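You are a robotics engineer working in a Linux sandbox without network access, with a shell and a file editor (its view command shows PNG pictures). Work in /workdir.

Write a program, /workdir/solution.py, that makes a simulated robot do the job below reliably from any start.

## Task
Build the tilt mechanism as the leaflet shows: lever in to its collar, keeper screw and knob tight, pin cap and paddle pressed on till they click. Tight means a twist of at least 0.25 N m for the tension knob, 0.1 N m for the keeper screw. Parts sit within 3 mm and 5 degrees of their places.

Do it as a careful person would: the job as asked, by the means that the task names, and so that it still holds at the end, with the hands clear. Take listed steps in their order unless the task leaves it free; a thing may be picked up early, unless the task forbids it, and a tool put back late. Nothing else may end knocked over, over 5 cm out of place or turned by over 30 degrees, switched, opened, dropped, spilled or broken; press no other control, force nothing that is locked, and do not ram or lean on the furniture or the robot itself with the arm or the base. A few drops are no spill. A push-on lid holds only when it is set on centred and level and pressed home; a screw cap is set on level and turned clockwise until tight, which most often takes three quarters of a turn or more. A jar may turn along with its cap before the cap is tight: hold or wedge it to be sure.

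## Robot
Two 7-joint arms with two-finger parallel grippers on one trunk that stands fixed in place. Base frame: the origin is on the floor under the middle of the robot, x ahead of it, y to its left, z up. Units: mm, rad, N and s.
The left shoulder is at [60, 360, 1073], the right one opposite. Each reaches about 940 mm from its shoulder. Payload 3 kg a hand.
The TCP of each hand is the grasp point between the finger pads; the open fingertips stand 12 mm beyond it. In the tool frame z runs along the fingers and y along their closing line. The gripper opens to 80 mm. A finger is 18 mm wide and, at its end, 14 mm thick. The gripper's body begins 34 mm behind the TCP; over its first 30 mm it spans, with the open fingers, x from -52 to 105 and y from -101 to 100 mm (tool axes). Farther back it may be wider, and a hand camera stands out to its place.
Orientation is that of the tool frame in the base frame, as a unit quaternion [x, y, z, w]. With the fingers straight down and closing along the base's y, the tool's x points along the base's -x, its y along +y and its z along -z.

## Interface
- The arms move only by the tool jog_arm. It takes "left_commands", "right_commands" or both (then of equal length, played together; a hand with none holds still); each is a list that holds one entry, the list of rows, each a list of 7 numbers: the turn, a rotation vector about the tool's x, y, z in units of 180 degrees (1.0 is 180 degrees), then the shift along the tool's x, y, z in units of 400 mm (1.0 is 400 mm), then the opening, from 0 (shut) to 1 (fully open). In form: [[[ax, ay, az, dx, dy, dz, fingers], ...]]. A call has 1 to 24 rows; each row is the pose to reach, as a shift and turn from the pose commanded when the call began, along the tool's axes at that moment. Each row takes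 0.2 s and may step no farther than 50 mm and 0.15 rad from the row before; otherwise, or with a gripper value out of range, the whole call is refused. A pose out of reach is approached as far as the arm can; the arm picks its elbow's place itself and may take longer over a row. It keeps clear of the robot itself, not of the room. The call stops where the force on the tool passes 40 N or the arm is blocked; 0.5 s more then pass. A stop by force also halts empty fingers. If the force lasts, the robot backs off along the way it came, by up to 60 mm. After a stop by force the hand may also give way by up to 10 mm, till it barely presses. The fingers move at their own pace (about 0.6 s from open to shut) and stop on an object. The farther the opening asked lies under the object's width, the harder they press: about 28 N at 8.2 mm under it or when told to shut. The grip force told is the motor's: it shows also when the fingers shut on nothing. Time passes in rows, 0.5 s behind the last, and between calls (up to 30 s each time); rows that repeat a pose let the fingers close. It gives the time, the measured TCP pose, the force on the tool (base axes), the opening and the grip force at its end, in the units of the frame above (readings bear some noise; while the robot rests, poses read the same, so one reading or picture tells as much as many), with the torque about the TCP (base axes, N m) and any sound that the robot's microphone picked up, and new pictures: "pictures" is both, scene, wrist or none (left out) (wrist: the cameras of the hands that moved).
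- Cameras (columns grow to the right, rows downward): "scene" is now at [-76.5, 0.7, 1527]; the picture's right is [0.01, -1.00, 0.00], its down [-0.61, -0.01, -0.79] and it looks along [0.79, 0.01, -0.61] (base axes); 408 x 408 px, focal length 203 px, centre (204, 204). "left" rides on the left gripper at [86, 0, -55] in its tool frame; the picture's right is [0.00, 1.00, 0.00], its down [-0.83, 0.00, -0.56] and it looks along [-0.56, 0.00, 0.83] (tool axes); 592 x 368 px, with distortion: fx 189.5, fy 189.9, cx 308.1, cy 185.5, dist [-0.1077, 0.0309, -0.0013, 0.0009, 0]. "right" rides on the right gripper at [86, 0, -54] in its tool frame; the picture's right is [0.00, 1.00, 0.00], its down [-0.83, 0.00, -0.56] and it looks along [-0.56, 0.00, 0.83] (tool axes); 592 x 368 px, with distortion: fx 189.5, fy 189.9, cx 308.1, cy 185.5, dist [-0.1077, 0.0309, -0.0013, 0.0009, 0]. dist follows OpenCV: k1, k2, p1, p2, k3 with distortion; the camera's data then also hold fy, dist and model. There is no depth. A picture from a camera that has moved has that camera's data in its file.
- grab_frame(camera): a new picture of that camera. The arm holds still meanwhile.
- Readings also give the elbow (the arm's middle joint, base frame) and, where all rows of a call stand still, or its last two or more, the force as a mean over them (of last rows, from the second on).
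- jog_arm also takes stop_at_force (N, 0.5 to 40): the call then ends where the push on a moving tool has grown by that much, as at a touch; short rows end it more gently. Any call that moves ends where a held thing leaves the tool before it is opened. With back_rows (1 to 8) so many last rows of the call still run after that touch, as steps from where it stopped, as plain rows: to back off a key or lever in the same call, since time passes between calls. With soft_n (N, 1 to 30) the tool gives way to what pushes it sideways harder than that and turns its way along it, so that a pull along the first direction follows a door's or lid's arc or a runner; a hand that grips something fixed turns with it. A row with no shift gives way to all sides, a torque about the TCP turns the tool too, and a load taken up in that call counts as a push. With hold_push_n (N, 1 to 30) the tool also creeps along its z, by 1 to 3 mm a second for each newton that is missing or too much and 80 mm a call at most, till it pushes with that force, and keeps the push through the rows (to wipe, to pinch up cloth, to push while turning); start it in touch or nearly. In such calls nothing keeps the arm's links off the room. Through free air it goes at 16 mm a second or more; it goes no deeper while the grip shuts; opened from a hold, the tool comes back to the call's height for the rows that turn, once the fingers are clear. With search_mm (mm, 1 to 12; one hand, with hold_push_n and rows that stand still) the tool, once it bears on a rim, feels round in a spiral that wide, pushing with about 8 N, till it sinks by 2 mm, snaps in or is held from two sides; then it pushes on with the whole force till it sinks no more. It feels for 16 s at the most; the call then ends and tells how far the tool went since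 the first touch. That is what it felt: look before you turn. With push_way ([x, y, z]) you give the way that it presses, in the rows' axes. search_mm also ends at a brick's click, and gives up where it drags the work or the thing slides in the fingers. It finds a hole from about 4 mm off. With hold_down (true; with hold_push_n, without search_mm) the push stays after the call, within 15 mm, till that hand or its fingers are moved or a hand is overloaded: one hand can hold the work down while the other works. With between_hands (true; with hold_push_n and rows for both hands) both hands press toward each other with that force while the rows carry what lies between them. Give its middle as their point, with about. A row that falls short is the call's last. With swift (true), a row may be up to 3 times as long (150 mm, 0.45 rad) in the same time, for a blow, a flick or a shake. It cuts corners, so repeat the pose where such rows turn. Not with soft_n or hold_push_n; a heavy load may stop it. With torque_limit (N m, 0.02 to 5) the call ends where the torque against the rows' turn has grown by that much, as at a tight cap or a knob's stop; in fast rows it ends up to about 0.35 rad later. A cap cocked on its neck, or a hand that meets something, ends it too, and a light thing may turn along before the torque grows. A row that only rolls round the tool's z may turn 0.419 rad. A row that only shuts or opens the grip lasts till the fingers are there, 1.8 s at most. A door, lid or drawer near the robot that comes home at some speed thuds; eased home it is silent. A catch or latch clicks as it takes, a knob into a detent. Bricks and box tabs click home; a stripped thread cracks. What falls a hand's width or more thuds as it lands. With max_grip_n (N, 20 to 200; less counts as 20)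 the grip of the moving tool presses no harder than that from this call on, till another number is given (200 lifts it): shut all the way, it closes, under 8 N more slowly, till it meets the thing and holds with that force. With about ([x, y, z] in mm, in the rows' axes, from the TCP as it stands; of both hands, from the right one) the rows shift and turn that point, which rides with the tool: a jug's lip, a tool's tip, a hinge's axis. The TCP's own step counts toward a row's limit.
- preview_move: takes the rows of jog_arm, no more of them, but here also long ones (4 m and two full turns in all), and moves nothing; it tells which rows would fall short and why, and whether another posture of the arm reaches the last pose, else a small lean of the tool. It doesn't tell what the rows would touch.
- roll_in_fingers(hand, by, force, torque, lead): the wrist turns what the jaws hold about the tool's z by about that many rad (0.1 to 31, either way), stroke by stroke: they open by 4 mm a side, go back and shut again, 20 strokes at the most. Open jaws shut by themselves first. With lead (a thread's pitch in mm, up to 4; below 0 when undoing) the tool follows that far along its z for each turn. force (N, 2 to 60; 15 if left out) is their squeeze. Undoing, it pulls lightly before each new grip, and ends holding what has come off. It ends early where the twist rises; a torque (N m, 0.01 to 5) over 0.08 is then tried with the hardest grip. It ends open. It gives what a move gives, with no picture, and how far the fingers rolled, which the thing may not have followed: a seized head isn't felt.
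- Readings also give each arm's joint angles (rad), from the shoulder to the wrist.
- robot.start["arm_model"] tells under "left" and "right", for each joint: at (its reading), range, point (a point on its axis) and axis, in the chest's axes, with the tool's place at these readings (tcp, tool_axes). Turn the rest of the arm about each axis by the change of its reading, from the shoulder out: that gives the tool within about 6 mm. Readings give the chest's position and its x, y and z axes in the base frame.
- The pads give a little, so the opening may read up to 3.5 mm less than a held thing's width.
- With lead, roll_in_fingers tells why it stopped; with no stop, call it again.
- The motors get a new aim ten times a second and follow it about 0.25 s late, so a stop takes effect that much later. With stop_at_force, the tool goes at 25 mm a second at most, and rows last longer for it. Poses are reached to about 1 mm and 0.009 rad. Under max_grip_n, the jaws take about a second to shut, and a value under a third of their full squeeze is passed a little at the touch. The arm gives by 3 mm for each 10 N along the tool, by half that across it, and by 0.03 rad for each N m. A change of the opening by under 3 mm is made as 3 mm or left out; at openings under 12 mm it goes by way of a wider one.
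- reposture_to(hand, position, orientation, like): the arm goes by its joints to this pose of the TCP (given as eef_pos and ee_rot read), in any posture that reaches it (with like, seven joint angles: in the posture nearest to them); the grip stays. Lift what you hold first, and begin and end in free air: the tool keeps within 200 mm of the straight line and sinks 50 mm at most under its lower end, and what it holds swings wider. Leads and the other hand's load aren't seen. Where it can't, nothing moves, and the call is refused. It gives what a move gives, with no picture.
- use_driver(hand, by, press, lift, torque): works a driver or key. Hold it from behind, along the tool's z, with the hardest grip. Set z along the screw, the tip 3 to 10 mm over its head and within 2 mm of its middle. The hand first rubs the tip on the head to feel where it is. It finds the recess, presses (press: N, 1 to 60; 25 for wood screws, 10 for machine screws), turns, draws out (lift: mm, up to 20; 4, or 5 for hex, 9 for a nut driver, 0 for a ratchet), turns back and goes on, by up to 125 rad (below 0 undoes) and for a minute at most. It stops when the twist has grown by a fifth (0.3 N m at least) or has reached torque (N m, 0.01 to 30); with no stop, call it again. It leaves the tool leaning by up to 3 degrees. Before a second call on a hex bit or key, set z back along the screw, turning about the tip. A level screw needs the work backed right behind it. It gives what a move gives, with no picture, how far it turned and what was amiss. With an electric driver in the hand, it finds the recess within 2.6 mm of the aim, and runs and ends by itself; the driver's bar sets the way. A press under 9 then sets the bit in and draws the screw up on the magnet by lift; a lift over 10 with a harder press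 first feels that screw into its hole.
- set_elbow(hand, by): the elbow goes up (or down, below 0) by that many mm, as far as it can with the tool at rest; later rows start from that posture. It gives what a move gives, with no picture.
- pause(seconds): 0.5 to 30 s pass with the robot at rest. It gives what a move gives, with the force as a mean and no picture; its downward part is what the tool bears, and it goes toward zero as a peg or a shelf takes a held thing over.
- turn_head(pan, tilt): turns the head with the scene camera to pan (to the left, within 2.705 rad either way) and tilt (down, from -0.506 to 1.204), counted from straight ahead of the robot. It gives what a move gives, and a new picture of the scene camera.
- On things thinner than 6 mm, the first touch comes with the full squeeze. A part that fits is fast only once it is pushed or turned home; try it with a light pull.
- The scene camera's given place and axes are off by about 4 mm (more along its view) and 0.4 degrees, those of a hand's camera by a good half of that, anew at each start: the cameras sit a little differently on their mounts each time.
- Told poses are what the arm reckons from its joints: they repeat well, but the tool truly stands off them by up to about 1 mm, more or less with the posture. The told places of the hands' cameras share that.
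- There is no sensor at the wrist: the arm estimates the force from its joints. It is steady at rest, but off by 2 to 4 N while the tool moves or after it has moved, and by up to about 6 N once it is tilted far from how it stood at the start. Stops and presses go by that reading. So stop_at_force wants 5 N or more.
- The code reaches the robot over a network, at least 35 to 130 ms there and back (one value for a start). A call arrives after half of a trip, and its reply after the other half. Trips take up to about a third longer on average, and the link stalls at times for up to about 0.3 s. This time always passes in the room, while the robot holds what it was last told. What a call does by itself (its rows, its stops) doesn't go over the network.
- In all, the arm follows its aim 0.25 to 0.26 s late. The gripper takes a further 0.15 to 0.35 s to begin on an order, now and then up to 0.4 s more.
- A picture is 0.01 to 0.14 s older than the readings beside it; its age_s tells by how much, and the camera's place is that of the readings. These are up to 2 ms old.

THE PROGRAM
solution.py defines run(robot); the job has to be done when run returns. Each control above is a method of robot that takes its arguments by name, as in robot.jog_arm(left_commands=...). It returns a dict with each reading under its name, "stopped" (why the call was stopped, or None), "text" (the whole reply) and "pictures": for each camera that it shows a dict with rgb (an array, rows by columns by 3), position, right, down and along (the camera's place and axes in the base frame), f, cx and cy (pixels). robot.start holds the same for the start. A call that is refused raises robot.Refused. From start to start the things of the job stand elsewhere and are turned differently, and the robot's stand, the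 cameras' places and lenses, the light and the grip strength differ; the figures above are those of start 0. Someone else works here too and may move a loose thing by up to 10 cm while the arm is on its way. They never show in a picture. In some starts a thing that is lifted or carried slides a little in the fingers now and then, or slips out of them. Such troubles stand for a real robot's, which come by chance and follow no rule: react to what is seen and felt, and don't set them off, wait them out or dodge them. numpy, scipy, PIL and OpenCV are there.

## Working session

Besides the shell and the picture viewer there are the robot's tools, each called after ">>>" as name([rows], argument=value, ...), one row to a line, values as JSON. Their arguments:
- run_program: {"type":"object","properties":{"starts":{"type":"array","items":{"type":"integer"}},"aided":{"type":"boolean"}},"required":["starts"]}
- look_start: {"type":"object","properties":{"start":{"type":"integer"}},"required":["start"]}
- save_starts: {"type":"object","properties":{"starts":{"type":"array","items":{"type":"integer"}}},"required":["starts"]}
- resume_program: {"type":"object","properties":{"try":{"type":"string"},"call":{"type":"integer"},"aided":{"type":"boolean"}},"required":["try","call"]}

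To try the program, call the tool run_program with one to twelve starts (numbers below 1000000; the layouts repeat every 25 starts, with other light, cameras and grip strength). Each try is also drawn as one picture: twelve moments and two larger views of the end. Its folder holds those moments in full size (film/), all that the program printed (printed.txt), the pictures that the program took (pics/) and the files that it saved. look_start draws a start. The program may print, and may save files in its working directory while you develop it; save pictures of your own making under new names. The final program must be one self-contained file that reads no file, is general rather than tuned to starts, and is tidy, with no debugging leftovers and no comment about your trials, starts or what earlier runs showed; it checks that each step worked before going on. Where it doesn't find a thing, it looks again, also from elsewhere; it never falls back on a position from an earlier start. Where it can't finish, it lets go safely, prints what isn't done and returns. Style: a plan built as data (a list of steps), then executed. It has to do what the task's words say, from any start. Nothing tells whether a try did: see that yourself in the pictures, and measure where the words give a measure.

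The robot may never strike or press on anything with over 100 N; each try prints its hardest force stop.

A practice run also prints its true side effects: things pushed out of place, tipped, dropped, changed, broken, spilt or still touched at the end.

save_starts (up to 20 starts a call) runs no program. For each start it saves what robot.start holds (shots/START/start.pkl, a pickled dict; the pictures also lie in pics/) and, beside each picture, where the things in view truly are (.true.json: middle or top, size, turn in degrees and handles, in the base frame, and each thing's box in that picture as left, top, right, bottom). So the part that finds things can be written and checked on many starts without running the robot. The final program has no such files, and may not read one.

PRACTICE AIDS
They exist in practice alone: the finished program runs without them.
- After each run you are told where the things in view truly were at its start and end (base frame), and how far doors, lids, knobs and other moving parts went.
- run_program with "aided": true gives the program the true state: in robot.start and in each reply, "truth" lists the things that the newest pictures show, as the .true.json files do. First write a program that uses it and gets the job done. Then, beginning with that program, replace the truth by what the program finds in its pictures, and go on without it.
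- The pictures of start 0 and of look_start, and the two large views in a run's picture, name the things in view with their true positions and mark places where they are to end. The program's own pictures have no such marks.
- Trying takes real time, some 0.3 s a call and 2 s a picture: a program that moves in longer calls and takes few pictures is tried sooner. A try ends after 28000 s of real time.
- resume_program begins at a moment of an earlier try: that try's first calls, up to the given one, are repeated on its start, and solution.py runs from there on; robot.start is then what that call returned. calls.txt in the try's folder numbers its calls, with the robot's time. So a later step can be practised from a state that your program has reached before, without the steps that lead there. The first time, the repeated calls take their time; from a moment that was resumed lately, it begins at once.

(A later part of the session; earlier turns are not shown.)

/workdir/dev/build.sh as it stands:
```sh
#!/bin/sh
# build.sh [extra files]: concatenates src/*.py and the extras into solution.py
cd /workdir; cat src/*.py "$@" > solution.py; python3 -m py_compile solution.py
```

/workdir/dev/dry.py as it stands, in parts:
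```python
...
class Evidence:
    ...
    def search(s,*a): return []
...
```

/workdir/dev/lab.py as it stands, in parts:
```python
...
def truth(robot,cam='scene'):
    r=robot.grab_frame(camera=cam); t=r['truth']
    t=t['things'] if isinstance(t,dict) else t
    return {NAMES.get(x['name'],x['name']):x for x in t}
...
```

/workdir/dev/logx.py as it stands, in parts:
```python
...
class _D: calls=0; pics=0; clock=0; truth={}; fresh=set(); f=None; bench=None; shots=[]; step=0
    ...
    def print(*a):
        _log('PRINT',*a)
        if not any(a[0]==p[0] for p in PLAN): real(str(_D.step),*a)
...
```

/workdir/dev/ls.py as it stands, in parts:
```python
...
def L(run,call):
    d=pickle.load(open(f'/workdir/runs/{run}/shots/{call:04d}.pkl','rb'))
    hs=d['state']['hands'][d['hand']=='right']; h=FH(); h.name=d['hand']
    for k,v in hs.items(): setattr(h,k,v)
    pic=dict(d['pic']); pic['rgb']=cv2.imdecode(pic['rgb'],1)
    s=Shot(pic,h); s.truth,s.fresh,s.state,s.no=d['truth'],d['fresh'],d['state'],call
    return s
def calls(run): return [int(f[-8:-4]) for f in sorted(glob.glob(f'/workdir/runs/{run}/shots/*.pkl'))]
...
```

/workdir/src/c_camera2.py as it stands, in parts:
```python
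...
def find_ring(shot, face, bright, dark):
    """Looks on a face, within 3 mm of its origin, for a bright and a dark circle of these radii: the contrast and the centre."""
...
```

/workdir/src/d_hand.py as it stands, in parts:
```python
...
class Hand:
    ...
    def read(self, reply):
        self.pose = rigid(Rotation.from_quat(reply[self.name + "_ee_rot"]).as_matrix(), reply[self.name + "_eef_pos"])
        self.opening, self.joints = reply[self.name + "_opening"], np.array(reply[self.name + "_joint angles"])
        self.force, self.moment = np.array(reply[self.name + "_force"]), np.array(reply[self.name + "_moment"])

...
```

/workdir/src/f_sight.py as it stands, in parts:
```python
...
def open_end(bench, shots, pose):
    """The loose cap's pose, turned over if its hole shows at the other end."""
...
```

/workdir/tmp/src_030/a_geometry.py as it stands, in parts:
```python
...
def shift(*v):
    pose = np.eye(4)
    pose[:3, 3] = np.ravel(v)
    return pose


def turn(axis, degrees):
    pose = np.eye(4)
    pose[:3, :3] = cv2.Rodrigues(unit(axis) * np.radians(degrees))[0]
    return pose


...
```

```bash
cd /workdir && cat > /tmp/t_cap2.py <<'EOF'
exec(open('/workdir/dev/ls.py').read())
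import subprocess
for st in range(12):
    run=f'030_start{st}'; L_=open(f'runs/{run}/log.txt').read().splitlines()
    for i,l in enumerate(L_):
        if 'CONFIRM cap True' in l:
            c=int(l.split()[0]); ss=[L(run,k) for k in calls(run) if c-3<=k<=c]
            nx=[k for k in calls(run) if k>c][0]; p=L(run,nx).state['poses'].get('cap')
            if p is None: continue
            top=p@shift(0,0,16.7)@turn(X,180)
            print(st,c,[round(float(find_ring(s,top,6,2)[0]),2) for s in ss],open_end(None,ss,p)[2,2].round(),ss[-1].truth['cap']['tilt'])
EOF
OMP_NUM_THREADS=1 python3 /tmp/t_cap2.py; rm -f tmp/cfg.json; sh dev/build.sh dev/logx.py
```

```text
0 140 [-0.06, -0.03] 1.0 0
1 142 [-0.0, -0.0] 1.0 0
1 163 [-0.01, -0.03] 1.0 0
2 153 [-0.02, 0.02] 1.0 0
3 164 [0.02, 0.01] 1.0 0
4 186 [0.03, 0.02] 1.0 0
4 212 [0.85, 1.4] -1.0 180
5 163 [-0.01, -0.03] 1.0 0
6 160 [-0.04, 0.01] 1.0 0
7 196 [-0.04, -0.02] 1.0 0
7 215 [-0.02, -0.06] 1.0 0
8 167 [-0.05, -0.01] 1.0 0
8 186 [-0.05, 0.01] 1.0 0
9 139 [-0.0, 0.02] 1.0 0
9 159 [0.0, -0.02] 1.0 0
10 254 [0.03, -0.03] 1.0 0
11 215 [0.02, -0.01] 1.0 0
```

>>> run_program(starts=[0,1,2,3,4,5,6,7,8,9,10,11], aided=true)

```text
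start 0: the program ran to its end; ended at 1450 s after 559 calls; force stops 0; side effects: none; picture: runs/031_start0/film.png
truly, at the start (base frame, mm): mechanism plate middle [790.0, 40.0, 790.0], turned -90.0 degrees; rubber stop middle [793.0, 190.0, 756.0], turned -55.0 degrees; rocker housing middle [883.0, 233.0, 787.0], turned 175.0 degrees; pivot pin middle [626.0, 321.0, 763.0], turned -180.0 degrees; tension spring middle [742.0, 238.0, 769.0], turned -172.0 degrees; spring sleeve middle [668.0, 465.0, 764.0], turned -113.0 degrees; spring washer middle [755.0, 325.0, 758.0], turned -90.0 degrees; height lever middle [621.0, -190.0, 763.0], turned -180.0 degrees; lever keeper middle [678.0, -375.0, 769.0], turned 100.0 degrees; short gas lift middle [682.0, -240.0, 777.0], turned 0.0 degrees; pin cap middle [793.0, -341.0, 757.0], turned -54.0 degrees; tension knob middle [799.0, 399.0, 770.0], turned 126.0 degrees; keeper screw middle [626.0, -462.0, 744.0], turned 16.0 degrees; height paddle middle [763.0, -249.0, 757.0], turned 97.0 degrees
truly, at the end (base frame, mm): mechanism plate middle [691.0, 56.0, 790.0], turned -100.0 degrees; rocker housing middle [705.0, 54.0, 808.0], turned -100.0 degrees; pivot pin middle [697.0, 57.0, 791.0], turned -10.0 degrees; tension spring middle [755.0, 46.0, 794.0], turned 164.0 degrees; spring sleeve middle [755.0, 46.0, 792.0], turned 80.0 degrees; spring washer middle [754.0, 45.0, 816.0], turned -144.0 degrees; height lever middle [634.0, -4.0, 799.0], turned 166.0 degrees; lever keeper middle [626.0, 22.0, 808.0], turned -99.0 degrees; short gas lift middle [670.0, 60.0, 921.0], turned -16.0 degrees; pin cap middle [690.0, 13.0, 791.0], turned 170.0 degrees; tension knob middle [755.0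, 45.0, 840.0], turned 52.0 degrees; keeper screw middle [609.0, 24.0, 804.0], turned -6.0 degrees; height paddle middle [613.0, -129.0, 797.0], turned 49.0 degrees
18 The tilt mechanism is built.

start 1: the program ran to its end; ended at 1480 s after 601 calls; force stops 0; side effects: none; picture: runs/031_start1/film.png
truly, at the start (base frame, mm): mechanism plate middle [787.0, 156.0, 790.0], turned -91.0 degrees; rubber stop middle [672.0, 409.0, 756.0], turned 87.0 degrees; rocker housing middle [745.0, 308.0, 787.0], turned -94.0 degrees; pivot pin middle [628.0, 440.0, 763.0], turned 179.0 degrees; tension spring middle [833.0, 404.0, 769.0], turned -6.0 degrees; spring sleeve middle [731.0, 504.0, 767.0], turned -91.0 degrees; spring washer middle [757.0, 442.0, 758.0], turned -91.0 degrees; height lever middle [614.0, -71.0, 763.0], turned 179.0 degrees; lever keeper middle [735.0, -237.0, 769.0], turned -179.0 degrees; short gas lift middle [674.0, -122.0, 777.0], turned -1.0 degrees; pin cap middle [697.0, -251.0, 757.0], turned -127.0 degrees; tension knob middle [573.0, 552.0, 765.0], turned -74.0 degrees; keeper screw middle [664.0, -312.0, 753.0], turned 12.0 degrees; height paddle middle [755.0, -132.0, 757.0], turned 93.0 degrees; cross screwdriver middle [827.0, -135.0, 764.0], turned -91.0 degrees; mechanism parts board middle [756.0, 117.0, 757.0], turned -91.0 degrees
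truly, at the end (base frame, mm): mechanism plate middle [688.0, 172.0, 790.0], turned -101.0 degrees; rocker housing middle [702.0, 170.0, 808.0], turned -101.0 degrees; tension spring middle [752.0, 161.0, 794.0], turned -46.0 degrees; spring sleeve middle [752.0, 162.0, 793.0], turned -11.0 degrees; spring washer middle [752.0, 161.0, 816.0], turned -116.0 degrees; height lever middle [630.0, 113.0, 799.0], turned 165.0 degrees; lever keeper middle [622.0, 139.0, 808.0], turned -103.0 degrees; short gas lift middle [668.0, 177.0, 921.0], turned 12.0 degrees; pin cap middle [686.0, 130.0, 791.0], turned 169.0 degrees; tension knob middle [752.0, 160.0, 840.0], turned -52.0 degrees; keeper screw middle [606.0, 142.0, 804.0], turned 142.0 degrees; height paddle middle [607.0, -11.0, 797.0], turned -8.0 degrees
4   trouble: the housing does not go in
18 The tilt mechanism is built.

start 2: the program ran to its end; ended at 1191 s after 509 calls; force stops 0; side effects: tilt driver is still touched; picture: runs/031_start2/film.png
truly, at the start (base frame, mm): mechanism plate middle [798.0, 141.0, 790.0], turned -89.0 degrees; rubber stop middle [837.0, 315.0, 756.0], turned -48.0 degrees; rocker housing middle [701.0, 299.0, 787.0], turned -89.0 degrees; pivot pin middle [630.0, 419.0, 763.0], turned -179.0 degrees; tension spring middle [845.0, 413.0, 769.0], turned -106.0 degrees; spring sleeve middle [703.0, 543.0, 767.0], turned -46.0 degrees; spring washer middle [759.0, 425.0, 758.0], turned -89.0 degrees; height lever middle [632.0, -92.0, 763.0], turned -179.0 degrees; lever keeper middle [740.0, 9.0, 769.0], turned -149.0 degrees; short gas lift middle [694.0, -141.0, 777.0], turned 1.0 degrees; pin cap middle [732.0, -282.0, 757.0], turned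 96.0 degrees; tension knob middle [788.0, 497.0, 770.0], turned -55.0 degrees; keeper screw middle [614.0, -334.0, 753.0], turned 26.0 degrees; height paddle middle [775.0, -149.0, 757.0], turned 95.0 degrees; mechanism parts board middle [769.0, 100.0, 757.0], turned -89.0 degrees; cross screwdriver middle [847.0, -149.0, 764.0], turned -89.0 degrees
truly, at the end (base frame, mm): mechanism plate middle [698.0, 154.0, 790.0], turned -99.0 degrees; rocker housing middle [712.0, 152.0, 808.0], turned -99.0 degrees; tension spring middle [761.0, 144.0, 794.0], turned -130.0 degrees; spring sleeve middle [762.0, 144.0, 792.0], turned 125.0 degrees; spring washer middle [762.0, 144.0, 816.0], turned -160.0 degrees; height lever middle [642.0, 93.0, 799.0], turned 168.0 degrees; lever keeper middle [633.0, 118.0, 808.0], turned -99.0 degrees; short gas lift middle [693.0, -141.0, 777.0], turned 1.0 degrees; pin cap middle [697.0, 111.0, 791.0], turned 171.0 degrees; tension knob middle [762.0, 144.0, 840.0], turned -101.0 degrees; keeper screw middle [617.0, 121.0, 810.0], turned -157.0 degrees; height paddle middle [775.0, -149.0, 757.0], turned 88.0 degrees; cross screwdriver middle [428.0, 416.0, 978.0], turned -175.0 degrees
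14   trouble: the tip of the screwdriver is not to be seen
14   trouble: the tip of the screwdriver is not to be seen
14   trouble: the tip of the screwdriver is not to be seen
14   trouble: there is no room to place the screwdriver
14   trouble: there is no room to place the screwdriver
15   trouble: there is no room to pass the screwdriver
15   trouble: there is no room to pass the screwdriver
18 Not done: tighten the keeper screw; put the screwdriver back; press the paddle on; stand the gas lift in the socket; take the hands away

start 3: the program ran to its end; ended at 653 s after 342 calls; force stops 0; side effects: none; picture: runs/031_start3/film.png
truly, at the start (base frame, mm): mechanism plate middle [778.0, 61.0, 790.0], turned 86.0 degrees; rubber stop middle [829.0, 363.0, 756.0], turned 136.0 degrees; rocker housing middle [701.0, 205.0, 787.0], turned -91.0 degrees; pivot pin middle [634.0, 327.0, 763.0], turned 179.0 degrees; tension spring middle [823.0, 274.0, 769.0], turned -175.0 degrees; spring sleeve middle [854.0, 440.0, 767.0], turned 24.0 degrees; spring washer middle [763.0, 328.0, 758.0], turned -91.0 degrees; height lever middle [619.0, -184.0, 763.0], turned 179.0 degrees; lever keeper middle [721.0, -398.0, 769.0], turned -110.0 degrees; short gas lift middle [679.0, -235.0, 777.0], turned -1.0 degrees; pin cap middle [750.0, -346.0, 757.0], turned -91.0 degrees; tension knob middle [617.0, 430.0, 770.0], turned -41.0 degrees; keeper screw middle [552.0, -212.0, 744.0], turned -31.0 degrees; height paddle middle [760.0, -246.0, 757.0], turned 92.0 degrees; cross screwdriver middle [832.0, -248.0, 764.0], turned -91.0 degrees; mechanism parts board middle [762.0, 3.0, 757.0], turned -91.0 degrees
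truly, at the end (base frame, mm): mechanism plate middle [694.0, 59.0, 790.0], turned -101.0 degrees; rocker housing middle [682.0, 265.0, 778.0], turned 83.0 degrees; pivot pin middle [634.0, 329.0, 763.0], turned 178.0 degrees; tension spring middle [823.0, 274.0, 769.0], turned -175.0 degrees; spring sleeve middle [854.0, 440.0, 767.0], turned 24.0 degrees; spring washer middle [763.0, 328.0, 758.0], turned -91.0 degrees; height lever middle [619.0, -184.0, 763.0], turned 179.0 degrees; lever keeper middle [721.0, -398.0, 769.0], turned -110.0 degrees; short gas lift middle [679.0, -235.0, 777.0], turned -1.0 degrees; pin cap middle [750.0, -347.0, 757.0], turned -91.0 degrees; tension knob middle [617.0, 430.0, 770.0], turned -41.0 degrees; keeper screw middle [552.0, -212.0, 744.0], turned -31.0 degrees; height paddle middle [760.0, -246.0, 757.0], turned 85.0 degrees
4   trouble: the left hand did not get through: stopped in row 6 (left hand): the held thing left the tool; the commanded pose is now the measured one
4   trouble: the housing is not to be found
4   trouble: the housing is not to be found
4   trouble: the housing is not to be found
4   trouble: the housing is not to be found
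18 Not done: lower the housing between the cheeks; push the pivot pin through; press the pin cap on; set the spring over the stud; set the sleeve over the spring; lay the washer on the spring; screw the tension knob on tight; push the lever in to its collar; set the keeper over the lever; set the keeper screw in its hole; tighten the keeper screw; put the screwdriver back; press the paddle on; stand the gas lift in the socket; take the hands away

start 4: the program ran to its end; ended at 1176 s after 495 calls; force stops 0; side effects: none; picture: runs/031_start4/film.png
truly, at the start (base frame, mm): mechanism plate middle [797.0, 143.0, 790.0], turned -89.0 degrees; rubber stop middle [677.0, 261.0, 756.0], turned -46.0 degrees; rocker housing middle [711.0, 320.0, 787.0], turned -89.0 degrees; pivot pin middle [627.0, 421.0, 763.0], turned -179.0 degrees; tension spring middle [823.0, 278.0, 769.0], turned -116.0 degrees; spring sleeve middle [801.0, 515.0, 767.0], turned -76.0 degrees; spring washer middle [756.0, 427.0, 758.0], turned -89.0 degrees; height lever middle [632.0, -90.0, 763.0], turned -179.0 degrees; lever keeper middle [713.0, -304.0, 769.0], turned -89.0 degrees; short gas lift middle [695.0, -139.0, 777.0], turned 1.0 degrees; pin cap middle [815.0, -296.0, 757.0], turned 156.0 degrees; tension knob middle [601.0, 508.0, 770.0], turned -87.0 degrees; height paddle middle [776.0, -146.0, 757.0], turned 95.0 degrees; cross screwdriver middle [848.0, -146.0, 764.0], turned -89.0 degrees
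truly, at the end (base frame, mm): mechanism plate middle [697.0, 157.0, 790.0], turned -98.0 degrees; rocker housing middle [711.0, 154.0, 808.0], turned -99.0 degrees; pivot pin middle [703.0, 157.0, 791.0], turned 172.0 degrees; tension spring middle [761.0, 146.0, 794.0], turned -48.0 degrees; spring sleeve middle [761.0, 146.0, 792.0], turned 65.0 degrees; spring washer middle [760.0, 147.0, 816.0], turned -113.0 degrees; height lever middle [641.0, 95.0, 799.0], turned -5.0 degrees; lever keeper middle [632.0, 120.0, 808.0], turned -99.0 degrees; short gas lift middle [693.0, -139.0, 777.0], turned 1.0 degrees; pin cap middle [696.0, 114.0, 791.0], turned -8.0 degrees; tension knob middle [761.0, 147.0, 840.0], turned -144.0 degrees; height paddle middle [776.0, -146.0, 757.0], turned 102.0 degrees
1   trouble: the left hand did not get through: stopped in row 15 (left hand): the held thing left the tool; the commanded pose is now the measured one
3   trouble: the left hand did not get hold of the stop
5   trouble: the left hand did not get through: stopped in row 9 (left hand): the held thing left the tool; the commanded pose is now the measured one
13   trouble: the right hand has no free way
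13   trouble: the right hand has no free way
13   trouble: the right hand has no free way
13   trouble: the right hand has no free way
13   trouble: the right hand has no free way
18 Not done: set the keeper screw in its hole; tighten the keeper screw; put the screwdriver back; press the paddle on; stand the gas lift in the socket; take the hands away

start 5: the program ran to its end; ended at 1263 s after 556 calls; force stops 0; side effects: none; picture: runs/031_start5/film.png
truly, at the start (base frame, mm): mechanism plate middle [801.0, 56.0, 790.0], turned 90.0 degrees; rubber stop middle [872.0, 332.0, 756.0], turned 140.0 degrees; rocker housing middle [704.0, 193.0, 787.0], turned -91.0 degrees; pivot pin middle [636.0, 315.0, 763.0], turned 179.0 degrees; tension spring middle [890.0, 245.0, 769.0], turned -18.0 degrees; spring sleeve middle [611.0, 455.0, 764.0], turned -32.0 degrees; spring washer middle [765.0, 317.0, 758.0], turned -91.0 degrees; height lever middle [625.0, -196.0, 763.0], turned 179.0 degrees; lever keeper middle [737.0, -393.0, 769.0], turned -27.0 degrees; short gas lift middle [686.0, -247.0, 777.0], turned 0.0 degrees; pin cap middle [780.0, -404.0, 757.0], turned -160.0 degrees; tension knob middle [764.0, 434.0, 770.0], turned -114.0 degrees; keeper screw middle [617.0, -352.0, 753.0], turned 146.0 degrees; height paddle middle [767.0, -257.0, 757.0], turned 94.0 degrees; cross screwdriver middle [839.0, -259.0, 764.0], turned -91.0 degrees; mechanism parts board middle [767.0, -8.0, 757.0], turned -91.0 degrees
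truly, at the end (base frame, mm): mechanism plate middle [698.0, 47.0, 790.0], turned -100.0 degrees; rocker housing middle [712.0, 44.0, 808.0], turned -100.0 degrees; pivot pin middle [704.0, 47.0, 791.0], turned 170.0 degrees; tension spring middle [761.0, 36.0, 794.0], turned -56.0 degrees; spring sleeve middle [762.0, 36.0, 792.0], turned 106.0 degrees; spring washer middle [761.0, 36.0, 816.0], turned -85.0 degrees; height lever middle [641.0, -13.0, 799.0], turned 167.0 degrees; lever keeper middle [633.0, 12.0, 808.0], turned -100.0 degrees; short gas lift middle [685.0, -247.0, 777.0], turned -1.0 degrees; pin cap middle [696.0, 4.0, 791.0], turned -10.0 degrees; tension knob middle [762.0, 36.0, 840.0], turned 172.0 degrees; keeper screw middle [616.0, 15.0, 810.0], turned -161.0 degrees; height paddle middle [767.0, -257.0, 757.0], turned 100.0 degrees
14   trouble: the tip of the screwdriver is not to be seen
14   trouble: the tip of the screwdriver is not to be seen
14   trouble: the tip of the screwdriver is not to be seen
14   trouble: the tip of the screwdriver is not to be seen
14   trouble: the tip of the screwdriver is not to be seen
18 Not done: tighten the keeper screw; put the screwdriver back; press the paddle on; stand the gas lift in the socket; take the hands away

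start 6: the program ran to its end; ended at 1473 s after 583 calls; force stops 0; side effects: none; picture: runs/031_start6/film.png
truly, at the start (base frame, mm): mechanism plate middle [790.0, 90.0, 790.0], turned -90.0 degrees; rubber stop middle [666.0, 316.0, 756.0], turned -2.0 degrees; rocker housing middle [695.0, 250.0, 787.0], turned -90.0 degrees; pivot pin middle [626.0, 371.0, 763.0], turned -180.0 degrees; tension spring middle [805.0, 368.0, 769.0], turned -98.0 degrees; spring sleeve middle [839.0, 483.0, 767.0], turned 41.0 degrees; spring washer middle [755.0, 375.0, 758.0], turned -90.0 degrees; height lever middle [621.0, -140.0, 763.0], turned -180.0 degrees; lever keeper middle [793.0, -112.0, 769.0], turned 176.0 degrees; short gas lift middle [682.0, -190.0, 777.0], turned 0.0 degrees; pin cap middle [780.0, -302.0, 757.0], turned 22.0 degrees; tension knob middle [662.0, 516.0, 765.0], turned 74.0 degrees; keeper screw middle [577.0, -279.0, 744.0], turned 148.0 degrees; height paddle middle [763.0, -199.0, 757.0], turned 94.0 degrees; cross screwdriver middle [835.0, -200.0, 764.0], turned -90.0 degrees; mechanism parts board middle [760.0, 50.0, 757.0], turned -90.0 degrees
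truly, at the end (base frame, mm): mechanism plate middle [690.0, 105.0, 790.0], turned -100.0 degrees; rocker housing middle [704.0, 103.0, 808.0], turned -100.0 degrees; pivot pin middle [696.0, 106.0, 791.0], turned -10.0 degrees; tension spring middle [753.0, 94.0, 794.0], turned -138.0 degrees; spring sleeve middle [754.0, 93.0, 793.0], turned -89.0 degrees; spring washer middle [753.0, 94.0, 816.0], turned -115.0 degrees; height lever middle [633.0, 45.0, 799.0], turned 166.0 degrees; lever keeper middle [625.0, 71.0, 808.0], turned -99.0 degrees; short gas lift middle [669.0, 109.0, 921.0], turned -2.0 degrees; pin cap middle [689.0, 63.0, 791.0], turned 170.0 degrees; tension knob middle [754.0, 94.0, 840.0], turned -12.0 degrees; keeper screw middle [608.0, 74.0, 804.0], turned -125.0 degrees; height paddle middle [612.0, -80.0, 797.0], turned 16.0 degrees
18 The tilt mechanism is built.

start 7: the program ran to its end; ended at 1558 s after 627 calls; force stops 0; side effects: none; picture: runs/031_start7/film.png
truly, at the start (base frame, mm): mechanism plate middle [790.0, 40.0, 790.0], turned -90.0 degrees; rubber stop middle [875.0, 160.0, 756.0], turned -20.0 degrees; rocker housing middle [728.0, 210.0, 787.0], turned -120.0 degrees; pivot pin middle [626.0, 321.0, 763.0], turned -180.0 degrees; tension spring middle [685.0, 328.0, 769.0], turned -90.0 degrees; spring sleeve middle [650.0, 423.0, 767.0], turned -44.0 degrees; spring washer middle [755.0, 325.0, 758.0], turned -90.0 degrees; height lever middle [621.0, -190.0, 763.0], turned -180.0 degrees; lever keeper middle [694.0, -386.0, 769.0], turned 63.0 degrees; short gas lift middle [682.0, -240.0, 777.0], turned 0.0 degrees; pin cap middle [766.0, -178.0, 757.0], turned 175.0 degrees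; tension knob middle [847.0, 422.0, 770.0], turned -44.0 degrees; keeper screw middle [702.0, -436.0, 753.0], turned 141.0 degrees; height paddle middle [763.0, -249.0, 757.0], turned 94.0 degrees; cross screwdriver middle [835.0, -250.0, 764.0], turned -90.0 degrees; mechanism parts board middle [760.0, 0.0, 757.0], turned -90.0 degrees
truly, at the end (base frame, mm): mechanism plate middle [690.0, 55.0, 790.0], turned -100.0 degrees; rocker housing middle [704.0, 53.0, 808.0], turned -100.0 degrees; pivot pin middle [696.0, 56.0, 791.0], turned 170.0 degrees; tension spring middle [754.0, 45.0, 794.0], turned -129.0 degrees; spring sleeve middle [754.0, 45.0, 792.0], turned 96.0 degrees; spring washer middle [753.0, 44.0, 816.0], turned -115.0 degrees; height lever middle [633.0, -5.0, 799.0], turned -8.0 degrees; lever keeper middle [625.0, 21.0, 808.0], turned -100.0 degrees; short gas lift middle [670.0, 59.0, 921.0], turned -17.0 degrees; pin cap middle [689.0, 13.0, 791.0], turned -10.0 degrees; tension knob middle [754.0, 44.0, 840.0], turned -178.0 degrees; keeper screw middle [608.0, 23.0, 804.0], turned -175.0 degrees; height paddle middle [612.0, -130.0, 797.0], turned 11.0 degrees
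truly, parts that move: spares box inner wall turns from 90 (shut) to 0 (open) degrees: 0 at the start, 0 to 0 on the way, 0 at the end
11   trouble: the lever did not stay in the right hand
16   trouble: the right hand did not get through: stopped in row 5 (right hand): the held thing left the tool; the commanded pose is now the measured one
18 The tilt mechanism is built.

start 8: the program ran to its end; ended at 991 s after 428 calls; force stops 0; side effects: none; picture: runs/031_start8/film.png
truly, at the start (base frame, mm): mechanism plate middle [822.0, 128.0, 790.0], turned -91.0 degrees; rubber stop middle [822.0, 295.0, 756.0], turned -95.0 degrees; rocker housing middle [695.0, 300.0, 787.0], turned -90.0 degrees; pivot pin middle [626.0, 421.0, 763.0], turned -180.0 degrees; tension spring middle [836.0, 383.0, 769.0], turned 147.0 degrees; spring sleeve middle [633.0, 523.0, 767.0], turned 38.0 degrees; spring washer middle [755.0, 425.0, 758.0], turned -90.0 degrees; height lever middle [621.0, -90.0, 763.0], turned -180.0 degrees; lever keeper middle [688.0, -281.0, 769.0], turned 87.0 degrees; short gas lift middle [682.0, -140.0, 777.0], turned 0.0 degrees; pin cap middle [775.0, -82.0, 757.0], turned -156.0 degrees; tension knob middle [762.0, 538.0, 770.0], turned 33.0 degrees; height paddle middle [763.0, -149.0, 757.0], turned 96.0 degrees; cross screwdriver middle [835.0, -150.0, 764.0], turned -90.0 degrees; mechanism parts board middle [760.0, 100.0, 757.0], turned -90.0 degrees
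truly, at the end (base frame, mm): mechanism plate middle [690.0, 155.0, 790.0], turned -100.0 degrees; rocker housing middle [704.0, 152.0, 808.0], turned -100.0 degrees; pivot pin middle [696.0, 156.0, 791.0], turned -10.0 degrees; spring sleeve middle [753.0, 143.0, 792.0], turned 163.0 degrees; height lever middle [634.0, 95.0, 799.0], turned 167.0 degrees; lever keeper middle [625.0, 120.0, 808.0], turned -99.0 degrees; short gas lift middle [681.0, -140.0, 777.0], turned 0.0 degrees; pin cap middle [688.0, 112.0, 791.0], turned -12.0 degrees; tension knob middle [754.0, 144.0, 840.0], turned 14.0 degrees; keeper screw middle [608.0, 123.0, 810.0], turned -164.0 degrees; height paddle middle [763.0, -149.0, 757.0], turned 101.0 degrees; mechanism parts board middle [760.0, 100.0, 757.0], turned -90.0 degrees
1   trouble: the plate is not at the place for the work
13   trouble: the right hand did not get through: out of reach
13   trouble: the right hand did not get through: out of reach
13   trouble: the right hand did not get through: out of reach
13   trouble: the right hand did not get through: out of reach
13   trouble: the right hand did not get through: out of reach
18   trouble: the right hand did not get through: out of reach
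18   trouble: the right hand did not get through: out of reach
18 Not done: set the keeper screw in its hole; tighten the keeper screw; put the screwdriver back; press the paddle on; stand the gas lift in the socket; take the hands away

start 9: the program ran to its end; ended at 1522 s after 600 calls; force stops 0; side effects: none; picture: runs/031_start9/film.png
truly, at the start (base frame, mm): mechanism plate middle [790.0, 90.0, 790.0], turned -90.0 degrees; rubber stop middle [687.0, 220.0, 756.0], turned -64.0 degrees; rocker housing middle [858.0, 242.0, 787.0], turned -96.0 degrees; pivot pin middle [626.0, 371.0, 763.0], turned -180.0 degrees; tension spring middle [810.0, 378.0, 769.0], turned 109.0 degrees; spring sleeve middle [576.0, 263.0, 765.0], turned -79.0 degrees; spring washer middle [755.0, 375.0, 758.0], turned -90.0 degrees; height lever middle [621.0, -140.0, 763.0], turned -180.0 degrees; lever keeper middle [687.0, -321.0, 769.0], turned 103.0 degrees; short gas lift middle [682.0, -190.0, 777.0], turned 0.0 degrees; pin cap middle [787.0, -136.0, 757.0], turned -179.0 degrees; tension knob middle [787.0, 462.0, 770.0], turned -113.0 degrees; keeper screw middle [616.0, -390.0, 753.0], turned -169.0 degrees; height paddle middle [763.0, -199.0, 757.0], turned 96.0 degrees; mechanism parts board middle [760.0, 50.0, 757.0], turned -90.0 degrees
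truly, at the end (base frame, mm): mechanism plate middle [690.0, 104.0, 790.0], turned -100.0 degrees; rocker housing middle [704.0, 101.0, 808.0], turned -100.0 degrees; pivot pin middle [696.0, 105.0, 791.0], turned 170.0 degrees; tension spring middle [753.0, 93.0, 794.0], turned 55.0 degrees; spring sleeve middle [753.0, 93.0, 792.0], turned 164.0 degrees; spring washer middle [753.0, 92.0, 816.0], turned -140.0 degrees; height lever middle [633.0, 44.0, 799.0], turned 167.0 degrees; lever keeper middle [625.0, 69.0, 808.0], turned -100.0 degrees; short gas lift middle [669.0, 107.0, 921.0], turned -2.0 degrees; pin cap middle [688.0, 62.0, 791.0], turned -10.0 degrees; tension knob middle [754.0, 93.0, 840.0], turned -178.0 degrees; keeper screw middle [608.0, 72.0, 804.0], turned 142.0 degrees; height paddle middle [613.0, -82.0, 797.0], turned 161.0 degrees
8   trouble: the left hand did not get through: stopped in row 24 (left hand): the held thing left the tool; the commanded pose is now the measured one
9   trouble: the left hand did not get through: stopped in row 6 (left hand): the held thing left the tool; the commanded pose is now the measured one
18 The tilt mechanism is built.

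start 10: the program ran to its end; ended at 1234 s after 535 calls; force stops 0; side effects: none; picture: runs/031_start10/film.png
truly, at the start (base frame, mm): mechanism plate middle [838.0, 19.0, 790.0], turned -170.0 degrees; rubber stop middle [656.0, 120.0, 756.0], turned -17.0 degrees; rocker housing middle [695.0, 200.0, 787.0], turned -90.0 degrees; pivot pin middle [626.0, 321.0, 763.0], turned -180.0 degrees; tension spring middle [820.0, 357.0, 769.0], turned 137.0 degrees; spring sleeve middle [672.0, 445.0, 767.0], turned 139.0 degrees; spring washer middle [755.0, 325.0, 758.0], turned -90.0 degrees; height lever middle [621.0, -190.0, 763.0], turned -180.0 degrees; lever keeper middle [765.0, -408.0, 769.0], turned -44.0 degrees; short gas lift middle [682.0, -240.0, 777.0], turned 0.0 degrees; pin cap middle [781.0, -342.0, 757.0], turned -54.0 degrees; tension knob middle [753.0, 405.0, 770.0], turned -90.0 degrees; keeper screw middle [572.0, -258.0, 744.0], turned 90.0 degrees; height paddle middle [763.0, -249.0, 757.0], turned 97.0 degrees; cross screwdriver middle [835.0, -250.0, 764.0], turned -90.0 degrees
truly, at the end (base frame, mm): mechanism plate middle [688.0, 55.0, 790.0], turned -100.0 degrees; rocker housing middle [703.0, 52.0, 808.0], turned -99.0 degrees; pivot pin middle [694.0, 55.0, 791.0], turned -10.0 degrees; tension spring middle [752.0, 44.0, 794.0], turned 97.0 degrees; spring sleeve middle [753.0, 43.0, 792.0], turned -50.0 degrees; spring washer middle [753.0, 43.0, 816.0], turned -55.0 degrees; height lever middle [632.0, -6.0, 799.0], turned 167.0 degrees; lever keeper middle [623.0, 19.0, 808.0], turned -100.0 degrees; short gas lift middle [682.0, -240.0, 777.0], turned -180.0 degrees; pin cap middle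 [687.0, 11.0, 791.0], turned 170.0 degrees; tension knob middle [753.0, 44.0, 840.0], turned 179.0 degrees; height paddle middle [762.0, -249.0, 757.0], turned 101.0 degrees
12   trouble: the right hand did not get through: stopped in row 7 (right hand): the held thing left the tool; the commanded pose is now the measured one
12   trouble: the right hand did not get hold of the keeper
13   trouble: the right hand did not get through: stopped in row 9 (right hand): the held thing left the tool; the commanded pose is now the measured one
13   trouble: there is no way to take the screw
13   trouble: there is no way to take the screw
13   trouble: there is no way to take the screw
13   trouble: there is no way to take the screw
18 Not done: set the keeper screw in its hole; tighten the keeper screw; put the screwdriver back; press the paddle on; stand the gas lift in the socket; take the hands away

start 11: the program ran to its end; ended at 855 s after 451 calls; force stops 0; side effects: none; picture: runs/031_start11/film.png
truly, at the start (base frame, mm): mechanism plate middle [855.0, 19.0, 790.0], turned 176.0 degrees; rubber stop middle [703.0, 32.0, 756.0], turned 122.0 degrees; rocker housing middle [656.0, 186.0, 787.0], turned -102.0 degrees; pivot pin middle [626.0, 321.0, 763.0], turned -180.0 degrees; tension spring middle [818.0, 260.0, 769.0], turned 159.0 degrees; spring sleeve middle [714.0, 437.0, 767.0], turned 169.0 degrees; spring washer middle [755.0, 325.0, 758.0], turned -90.0 degrees; height lever middle [621.0, -190.0, 763.0], turned -180.0 degrees; lever keeper middle [770.0, -401.0, 769.0], turned 139.0 degrees; short gas lift middle [682.0, -240.0, 777.0], turned 1.0 degrees; pin cap middle [793.0, -318.0, 757.0], turned 147.0 degrees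; tension knob middle [851.0, 419.0, 770.0], turned -132.0 degrees; keeper screw middle [704.0, -443.0, 753.0], turned 60.0 degrees; height paddle middle [763.0, -249.0, 757.0], turned 98.0 degrees; cross screwdriver middle [835.0, -250.0, 764.0], turned -90.0 degrees; mechanism parts board middle [760.0, 0.0, 757.0], turned -90.0 degrees
truly, at the end (base frame, mm): mechanism plate middle [688.0, 55.0, 790.0], turned -100.0 degrees; rocker housing middle [674.0, 281.0, 787.0], turned -179.0 degrees; pivot pin middle [607.0, 320.0, 763.0], turned -179.0 degrees; tension spring middle [803.0, 263.0, 769.0], turned 160.0 degrees; spring sleeve middle [695.0, 438.0, 767.0], turned 170.0 degrees; spring washer middle [738.0, 327.0, 758.0], turned -89.0 degrees; height lever middle [615.0, -191.0, 763.0], turned -179.0 degrees; lever keeper middle [769.0, -398.0, 769.0], turned 140.0 degrees; short gas lift middle [678.0, -239.0, 777.0], turned -178.0 degrees; pin cap middle [790.0, -315.0, 757.0], turned 149.0 degrees; tension knob middle [832.0, 423.0, 770.0], turned -131.0 degrees; keeper screw middle [703.0, -441.0, 753.0], turned 104.0 degrees; height paddle middle [759.0, -246.0, 757.0], turned 90.0 degrees
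3   trouble: the stop is not to be found
3   trouble: the stop is not to be found
3   trouble: the stop is not to be found
3   trouble: the stop is not to be found
3   trouble: the stop is not to be found
18 Not done: set the rubber stop on its peg; lower the housing between the cheeks; push the pivot pin through; press the pin cap on; set the spring over the stud; set the sleeve over the spring; lay the washer on the spring; screw the tension knob on tight; push the lever in to its collar; set the keeper over the lever; set the keeper screw in its hole; tighten the keeper screw; put the screwdriver back; press the paddle on; stand the gas lift in the socket; take the hands away
```

```bash
cd /workdir
cp -r src tmp/src_031; for s in 0 1 2 5 6 7 9; do echo == $s; grep -E "TIP|use_" runs/031_start$s/log.txt | sed -E 's/\{hand: left, by: 60.*q \[[^]]*\]//' | cut -c1-230; done
```

```text
== 0
 426  990.5   TIP [-0.5, 6.5, 179.3] op 29.0
 434 1009.7   TIP [3.0, 5.0, 179.2] op 29.0
 442 1029.0   TIP [4.8, 5.0, 179.3] op 29.0
 450 1048.2   TIP [1.2, 5.0, 179.3] op 29.0
 457 1113.1 l use_   ['turned: 3.334'] drive_screw>work
 458 1168.8 l use_   ['turned: 12.322'] drive_screw>work
 459 1216.2 l use_   ['turned: 12.549'] drive_screw>work
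 460 1247.0 l use_  STOP:the twist has grown ['turned: 7.295', 'stopped: the twist has grown'] drive_screw>work
== 1
 473 1058.2   TIP [-1.8, 5.5, 178.5] op 30.4
 481 1077.3   TIP [3.0, 7.2, 178.6] op 29.2
 489 1096.5   TIP [6.2, 7.2, 178.5] op 29.1
 497 1115.6   TIP [3.8, 5.5, 179.0] op 28.9
 504 1178.3 l use_   ['turned: 6.702'] drive_screw>work
 505 1232.1 l use_   ['turned: 15.952'] drive_screw>work
 506 1287.5 l use_  STOP:the twist has grown ['turned: 13.771', 'stopped: the twist has grown'] drive_screw>work
== 2
 394  933.7   TIP [-1.8, 6.8, 178.6] op 30.7
 402  953.2   TIP [5.2, -0.8, 178.7] op 29.0
 410  972.8   TIP [13.2, 0.5, 178.0] op 29.0
 418  992.4   TIP None op 29.0
 428 1013.0   TIP None op 29.0
 437 1026.6   TIP None op 29.0
 446 1041.8   TIP [-9.2, -4.0, 177.0] op 29.0
 454 1061.8   TIP [-19.5, 13.2, 173.6] op 29.0
 462 1081.7   TIP [-12.5, 13.2, 171.1] op 29.0
 470 1101.6   TIP [-7.2, 14.8, 167.4] op 29.0
 479 1116.7   TIP [-1.5, 12.5, 158.3] op 29.0
 487 1136.6   TIP [6.8, 12.0, 152.3] op 29.0
 495 1156.8   TIP [13.5, 12.2, 146.1] op 29.0
 503 1176.7   TIP [19.8, 12.5, 141.1] op 29.0
== 5
 470 1084.5   TIP [-4.8, 13.0, 180.6] op 29.1
 478 1103.7   TIP [10.5, 0.2, 179.5] op 28.8
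 486 1122.9   TIP [8.0, -2.0, 179.2] op 28.8
 494 1142.3   TIP None op 29.1
 504 1163.9   TIP None op 29.1
 513 1178.2   TIP None op 29.1
 522 1193.3   TIP None op 29.1
 531 1208.2   TIP None op 29.1
== 6
 453 1060.8   TIP [-2.2, 6.2, 180.3] op 30.7
 461 1080.0   TIP [13.2, 5.5, 179.2] op 29.3
 469 1099.3   TIP [7.2, -0.8, 179.2] op 29.0
 477 1119.0   TIP [7.5, -0.5, 178.7] op 29.0
 484 1185.8 l use_   ['turned: 8.447'] drive_screw>work
 485 1237.1 l use_   ['turned: 19.024'] drive_screw>work
 486 1274.7 l use_  STOP:the twist has grown ['turned: 8.919', 'stopped: the twist has grown'] drive_screw>work
== 7
 479 1095.8   TIP [-4.5, 4.8, 176.9] op 29.1
 487 1115.2   TIP [14.0, -0.5, 176.0] op 29.1
 495 1134.5   TIP [11.8, 0.0, 176.2] op 29.1
 503 1154.0   TIP [7.2, -0.2, 176.4] op 29.1
 510 1220.8 l use_   ['turned: 10.175'] drive_screw>work
 511 1267.6 l use_   ['turned: 13.753'] drive_screw>work
 512 1318.8 l use_   ['turned: 15.935'] drive_screw>work
 513 1327.1 l use_  STOP:the twist has grown ['turned: 0.925', 'stopped: the twist has grown'] drive_screw>work
== 9
 468 1069.4   TIP [-2.2, 5.8, 176.0] op 30.7
 476 1088.9   TIP [-2.8, 1.5, 175.4] op 29.1
 484 1108.4   TIP [6.8, 2.5, 175.3] op 29.0
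 492 1128.0   TIP [9.8, 1.5, 175.1] op 29.0
 499 1207.0 l use_   ['turned: 6.144'] drive_screw>work
 500 1252.2 l use_   ['turned: 10.053'] drive_screw>work
 501 1306.0 l use_   ['turned: 15.935'] drive_screw>work
 502 1324.0 l use_  STOP:the twist has grown ['turned: 3.316', 'stopped: the twist has grown'] drive_screw>work
```

```bash
cd /workdir && cat > /tmp/ho.py <<'EOF'
import re,glob
for f in sorted(glob.glob('/workdir/runs/03[01]_start*/log.txt')):
    out=[]; 
    for l in open(f):
        if ('pick_driver' in l or 'take_driver' in l) and ' jog_' in l:
            w=l.split()[-1].split('>'); op=re.search(r'op ([\d.]+)',l)[1]; h=l.split()[2]
            tag=h+op
            if not out or out[-1]!=tag: out.append(tag)
        if 'TIP' in l: out.append(l.split('TIP')[1].split('op')[0].replace(' ','')); 
        if ' use_' in l: out.append('USE('+re.search(r'op ([\d.]+)',l)[1]+(' ok' if 'twist' in l else ' FAIL' if 'STOP' in l else '')+')')
    i=next((k for k,o in enumerate(out) if o[0]=='r' and 25<float(o[1:])<35),0)
    print(f.split('/')[-2],' '.join(out[i:i+22]))
EOF
python3 /tmp/ho.py
```

```text
030_start0 r32.5 l45.8 l29.0 r45.5 l29.0 USE(29.0) USE(29.0) USE(29.0 ok)
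030_start1 r33.0 l46.1 l30.8 r46.1 l30.8 USE(29.2) USE(29.1) USE(28.9 FAIL) l28.9 l0.0 l80.1
030_start10 r32.8 l46.1 l28.9 r45.7 l28.9 USE(28.9 FAIL) l28.9 USE(28.7) USE(28.7) USE(28.7 ok)
030_start11 r32.3 l45.9 l28.9 r46.2 l28.9 USE(28.9) USE(28.9) USE(28.9 ok)
030_start2 r33.1 l46.1 l30.7 r46.1 l30.7 USE(29.0 FAIL) l29.0 USE(29.0 FAIL) l29.0 USE(29.0 FAIL) l29.0 USE(29.0 FAIL) l29.0 USE(29.0 FAIL)
030_start3 r32.8 l45.7 l28.8 r45.7 l28.8 USE(28.8 ok) l28.8
030_start4 
030_start5 r32.2 l45.9 l29.1 r46.2 l29.1 USE(28.8) USE(28.8 FAIL) l28.8 USE(28.8 FAIL) l28.8 USE(29.1 FAIL) l29.1 USE(29.1 FAIL) l29.1 USE(29.1 FAIL)
030_start6 r33.4 l45.8 l30.7 r46.3 l30.7 USE(29.5 FAIL) l29.3 USE(29.0 FAIL) l29.0 USE(29.0 FAIL) l29.0 USE(29.0 FAIL) l29.0 USE(29.0 FAIL)
030_start7 r32.5 r32.0 l46.0 l29.1 r46.0 l29.1 USE(29.1) USE(29.1) USE(29.1) USE(29.1 ok)
030_start8 r33.0 l45.5 l30.7 r46.2 l30.7 l30.4 USE(29.0 FAIL) l29.0 USE(29.0 FAIL) l29.0 USE(29.0 FAIL) l29.0 USE(29.0 FAIL) l29.0 USE(29.0 FAIL)
030_start9 r32.9 l46.0 l31.0 r45.9 l30.9 USE(29.1) USE(29.1 FAIL) l29.1 USE(29.0) USE(29.0) USE(29.0 ok)
031_start0 r32.9 l45.8 l29.0 r45.8 l29.0 [-0.5,6.5,179.3] l29.0 [3.0,5.0,179.2] l29.0 [4.8,5.0,179.3] l29.0 [1.2,5.0,179.3] USE(29.0) USE(29.0) USE(29.0) USE(29.0 ok)
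031_start1 r33.2 l46.1 l30.6 r46.2 l30.4 [-1.8,5.5,178.5] l30.4 l29.8 l29.2 [3.0,7.2,178.6] l29.2 l29.1 [6.2,7.2,178.5] l29.1 l28.9 [3.8,5.5,179.0] USE(28.9) USE(28.9) USE(28.9 ok)
031_start10 
031_start11 
031_start2 r33.1 l46.1 l30.7 r46.1 l30.7 [-1.8,6.8,178.6] l30.7 l29.0 [5.2,-0.8,178.7] l29.0 [13.2,0.5,178.0] l29.0 None l29.0 None l29.0 None l29.0 [-9.2,-4.0,177.0] l29.0 [-19.5,13.2,173.6] l29.0
031_start3 
031_start4 
031_start5 r32.8 l45.9 l29.1 r45.6 l29.1 [-4.8,13.0,180.6] l29.1 l28.8 [10.5,0.2,179.5] l28.8 [8.0,-2.0,179.2] l28.8 l29.1 None l29.1 None l29.1 None l29.1 None l29.1 None
031_start6 r33.1 l46.1 l30.7 r46.3 l30.7 [-2.2,6.2,180.3] l30.7 l29.8 l29.3 [13.2,5.5,179.2] l29.3 l29.0 [7.2,-0.8,179.2] l29.0 l29.3 l29.0 [7.5,-0.5,178.7] USE(29.0) USE(29.0) USE(29.0 ok)
031_start7 r32.5 l46.0 l29.1 r46.3 l29.1 [-4.5,4.8,176.9] l29.1 [14.0,-0.5,176.0] l29.1 [11.8,0.0,176.2] l29.1 [7.2,-0.2,176.4] USE(28.9) USE(28.9) USE(28.9) USE(28.9 ok)
031_start8 
031_start9 r33.0 r32.9 l46.0 l30.8 r45.9 l30.7 [-2.2,5.8,176.0] l30.7 l29.1 [-2.8,1.5,175.4] l29.1 l29.0 [6.8,2.5,175.3] l29.0 [9.8,1.5,175.1] USE(29.0) USE(28.9) USE(28.9) USE(28.9 ok)
```

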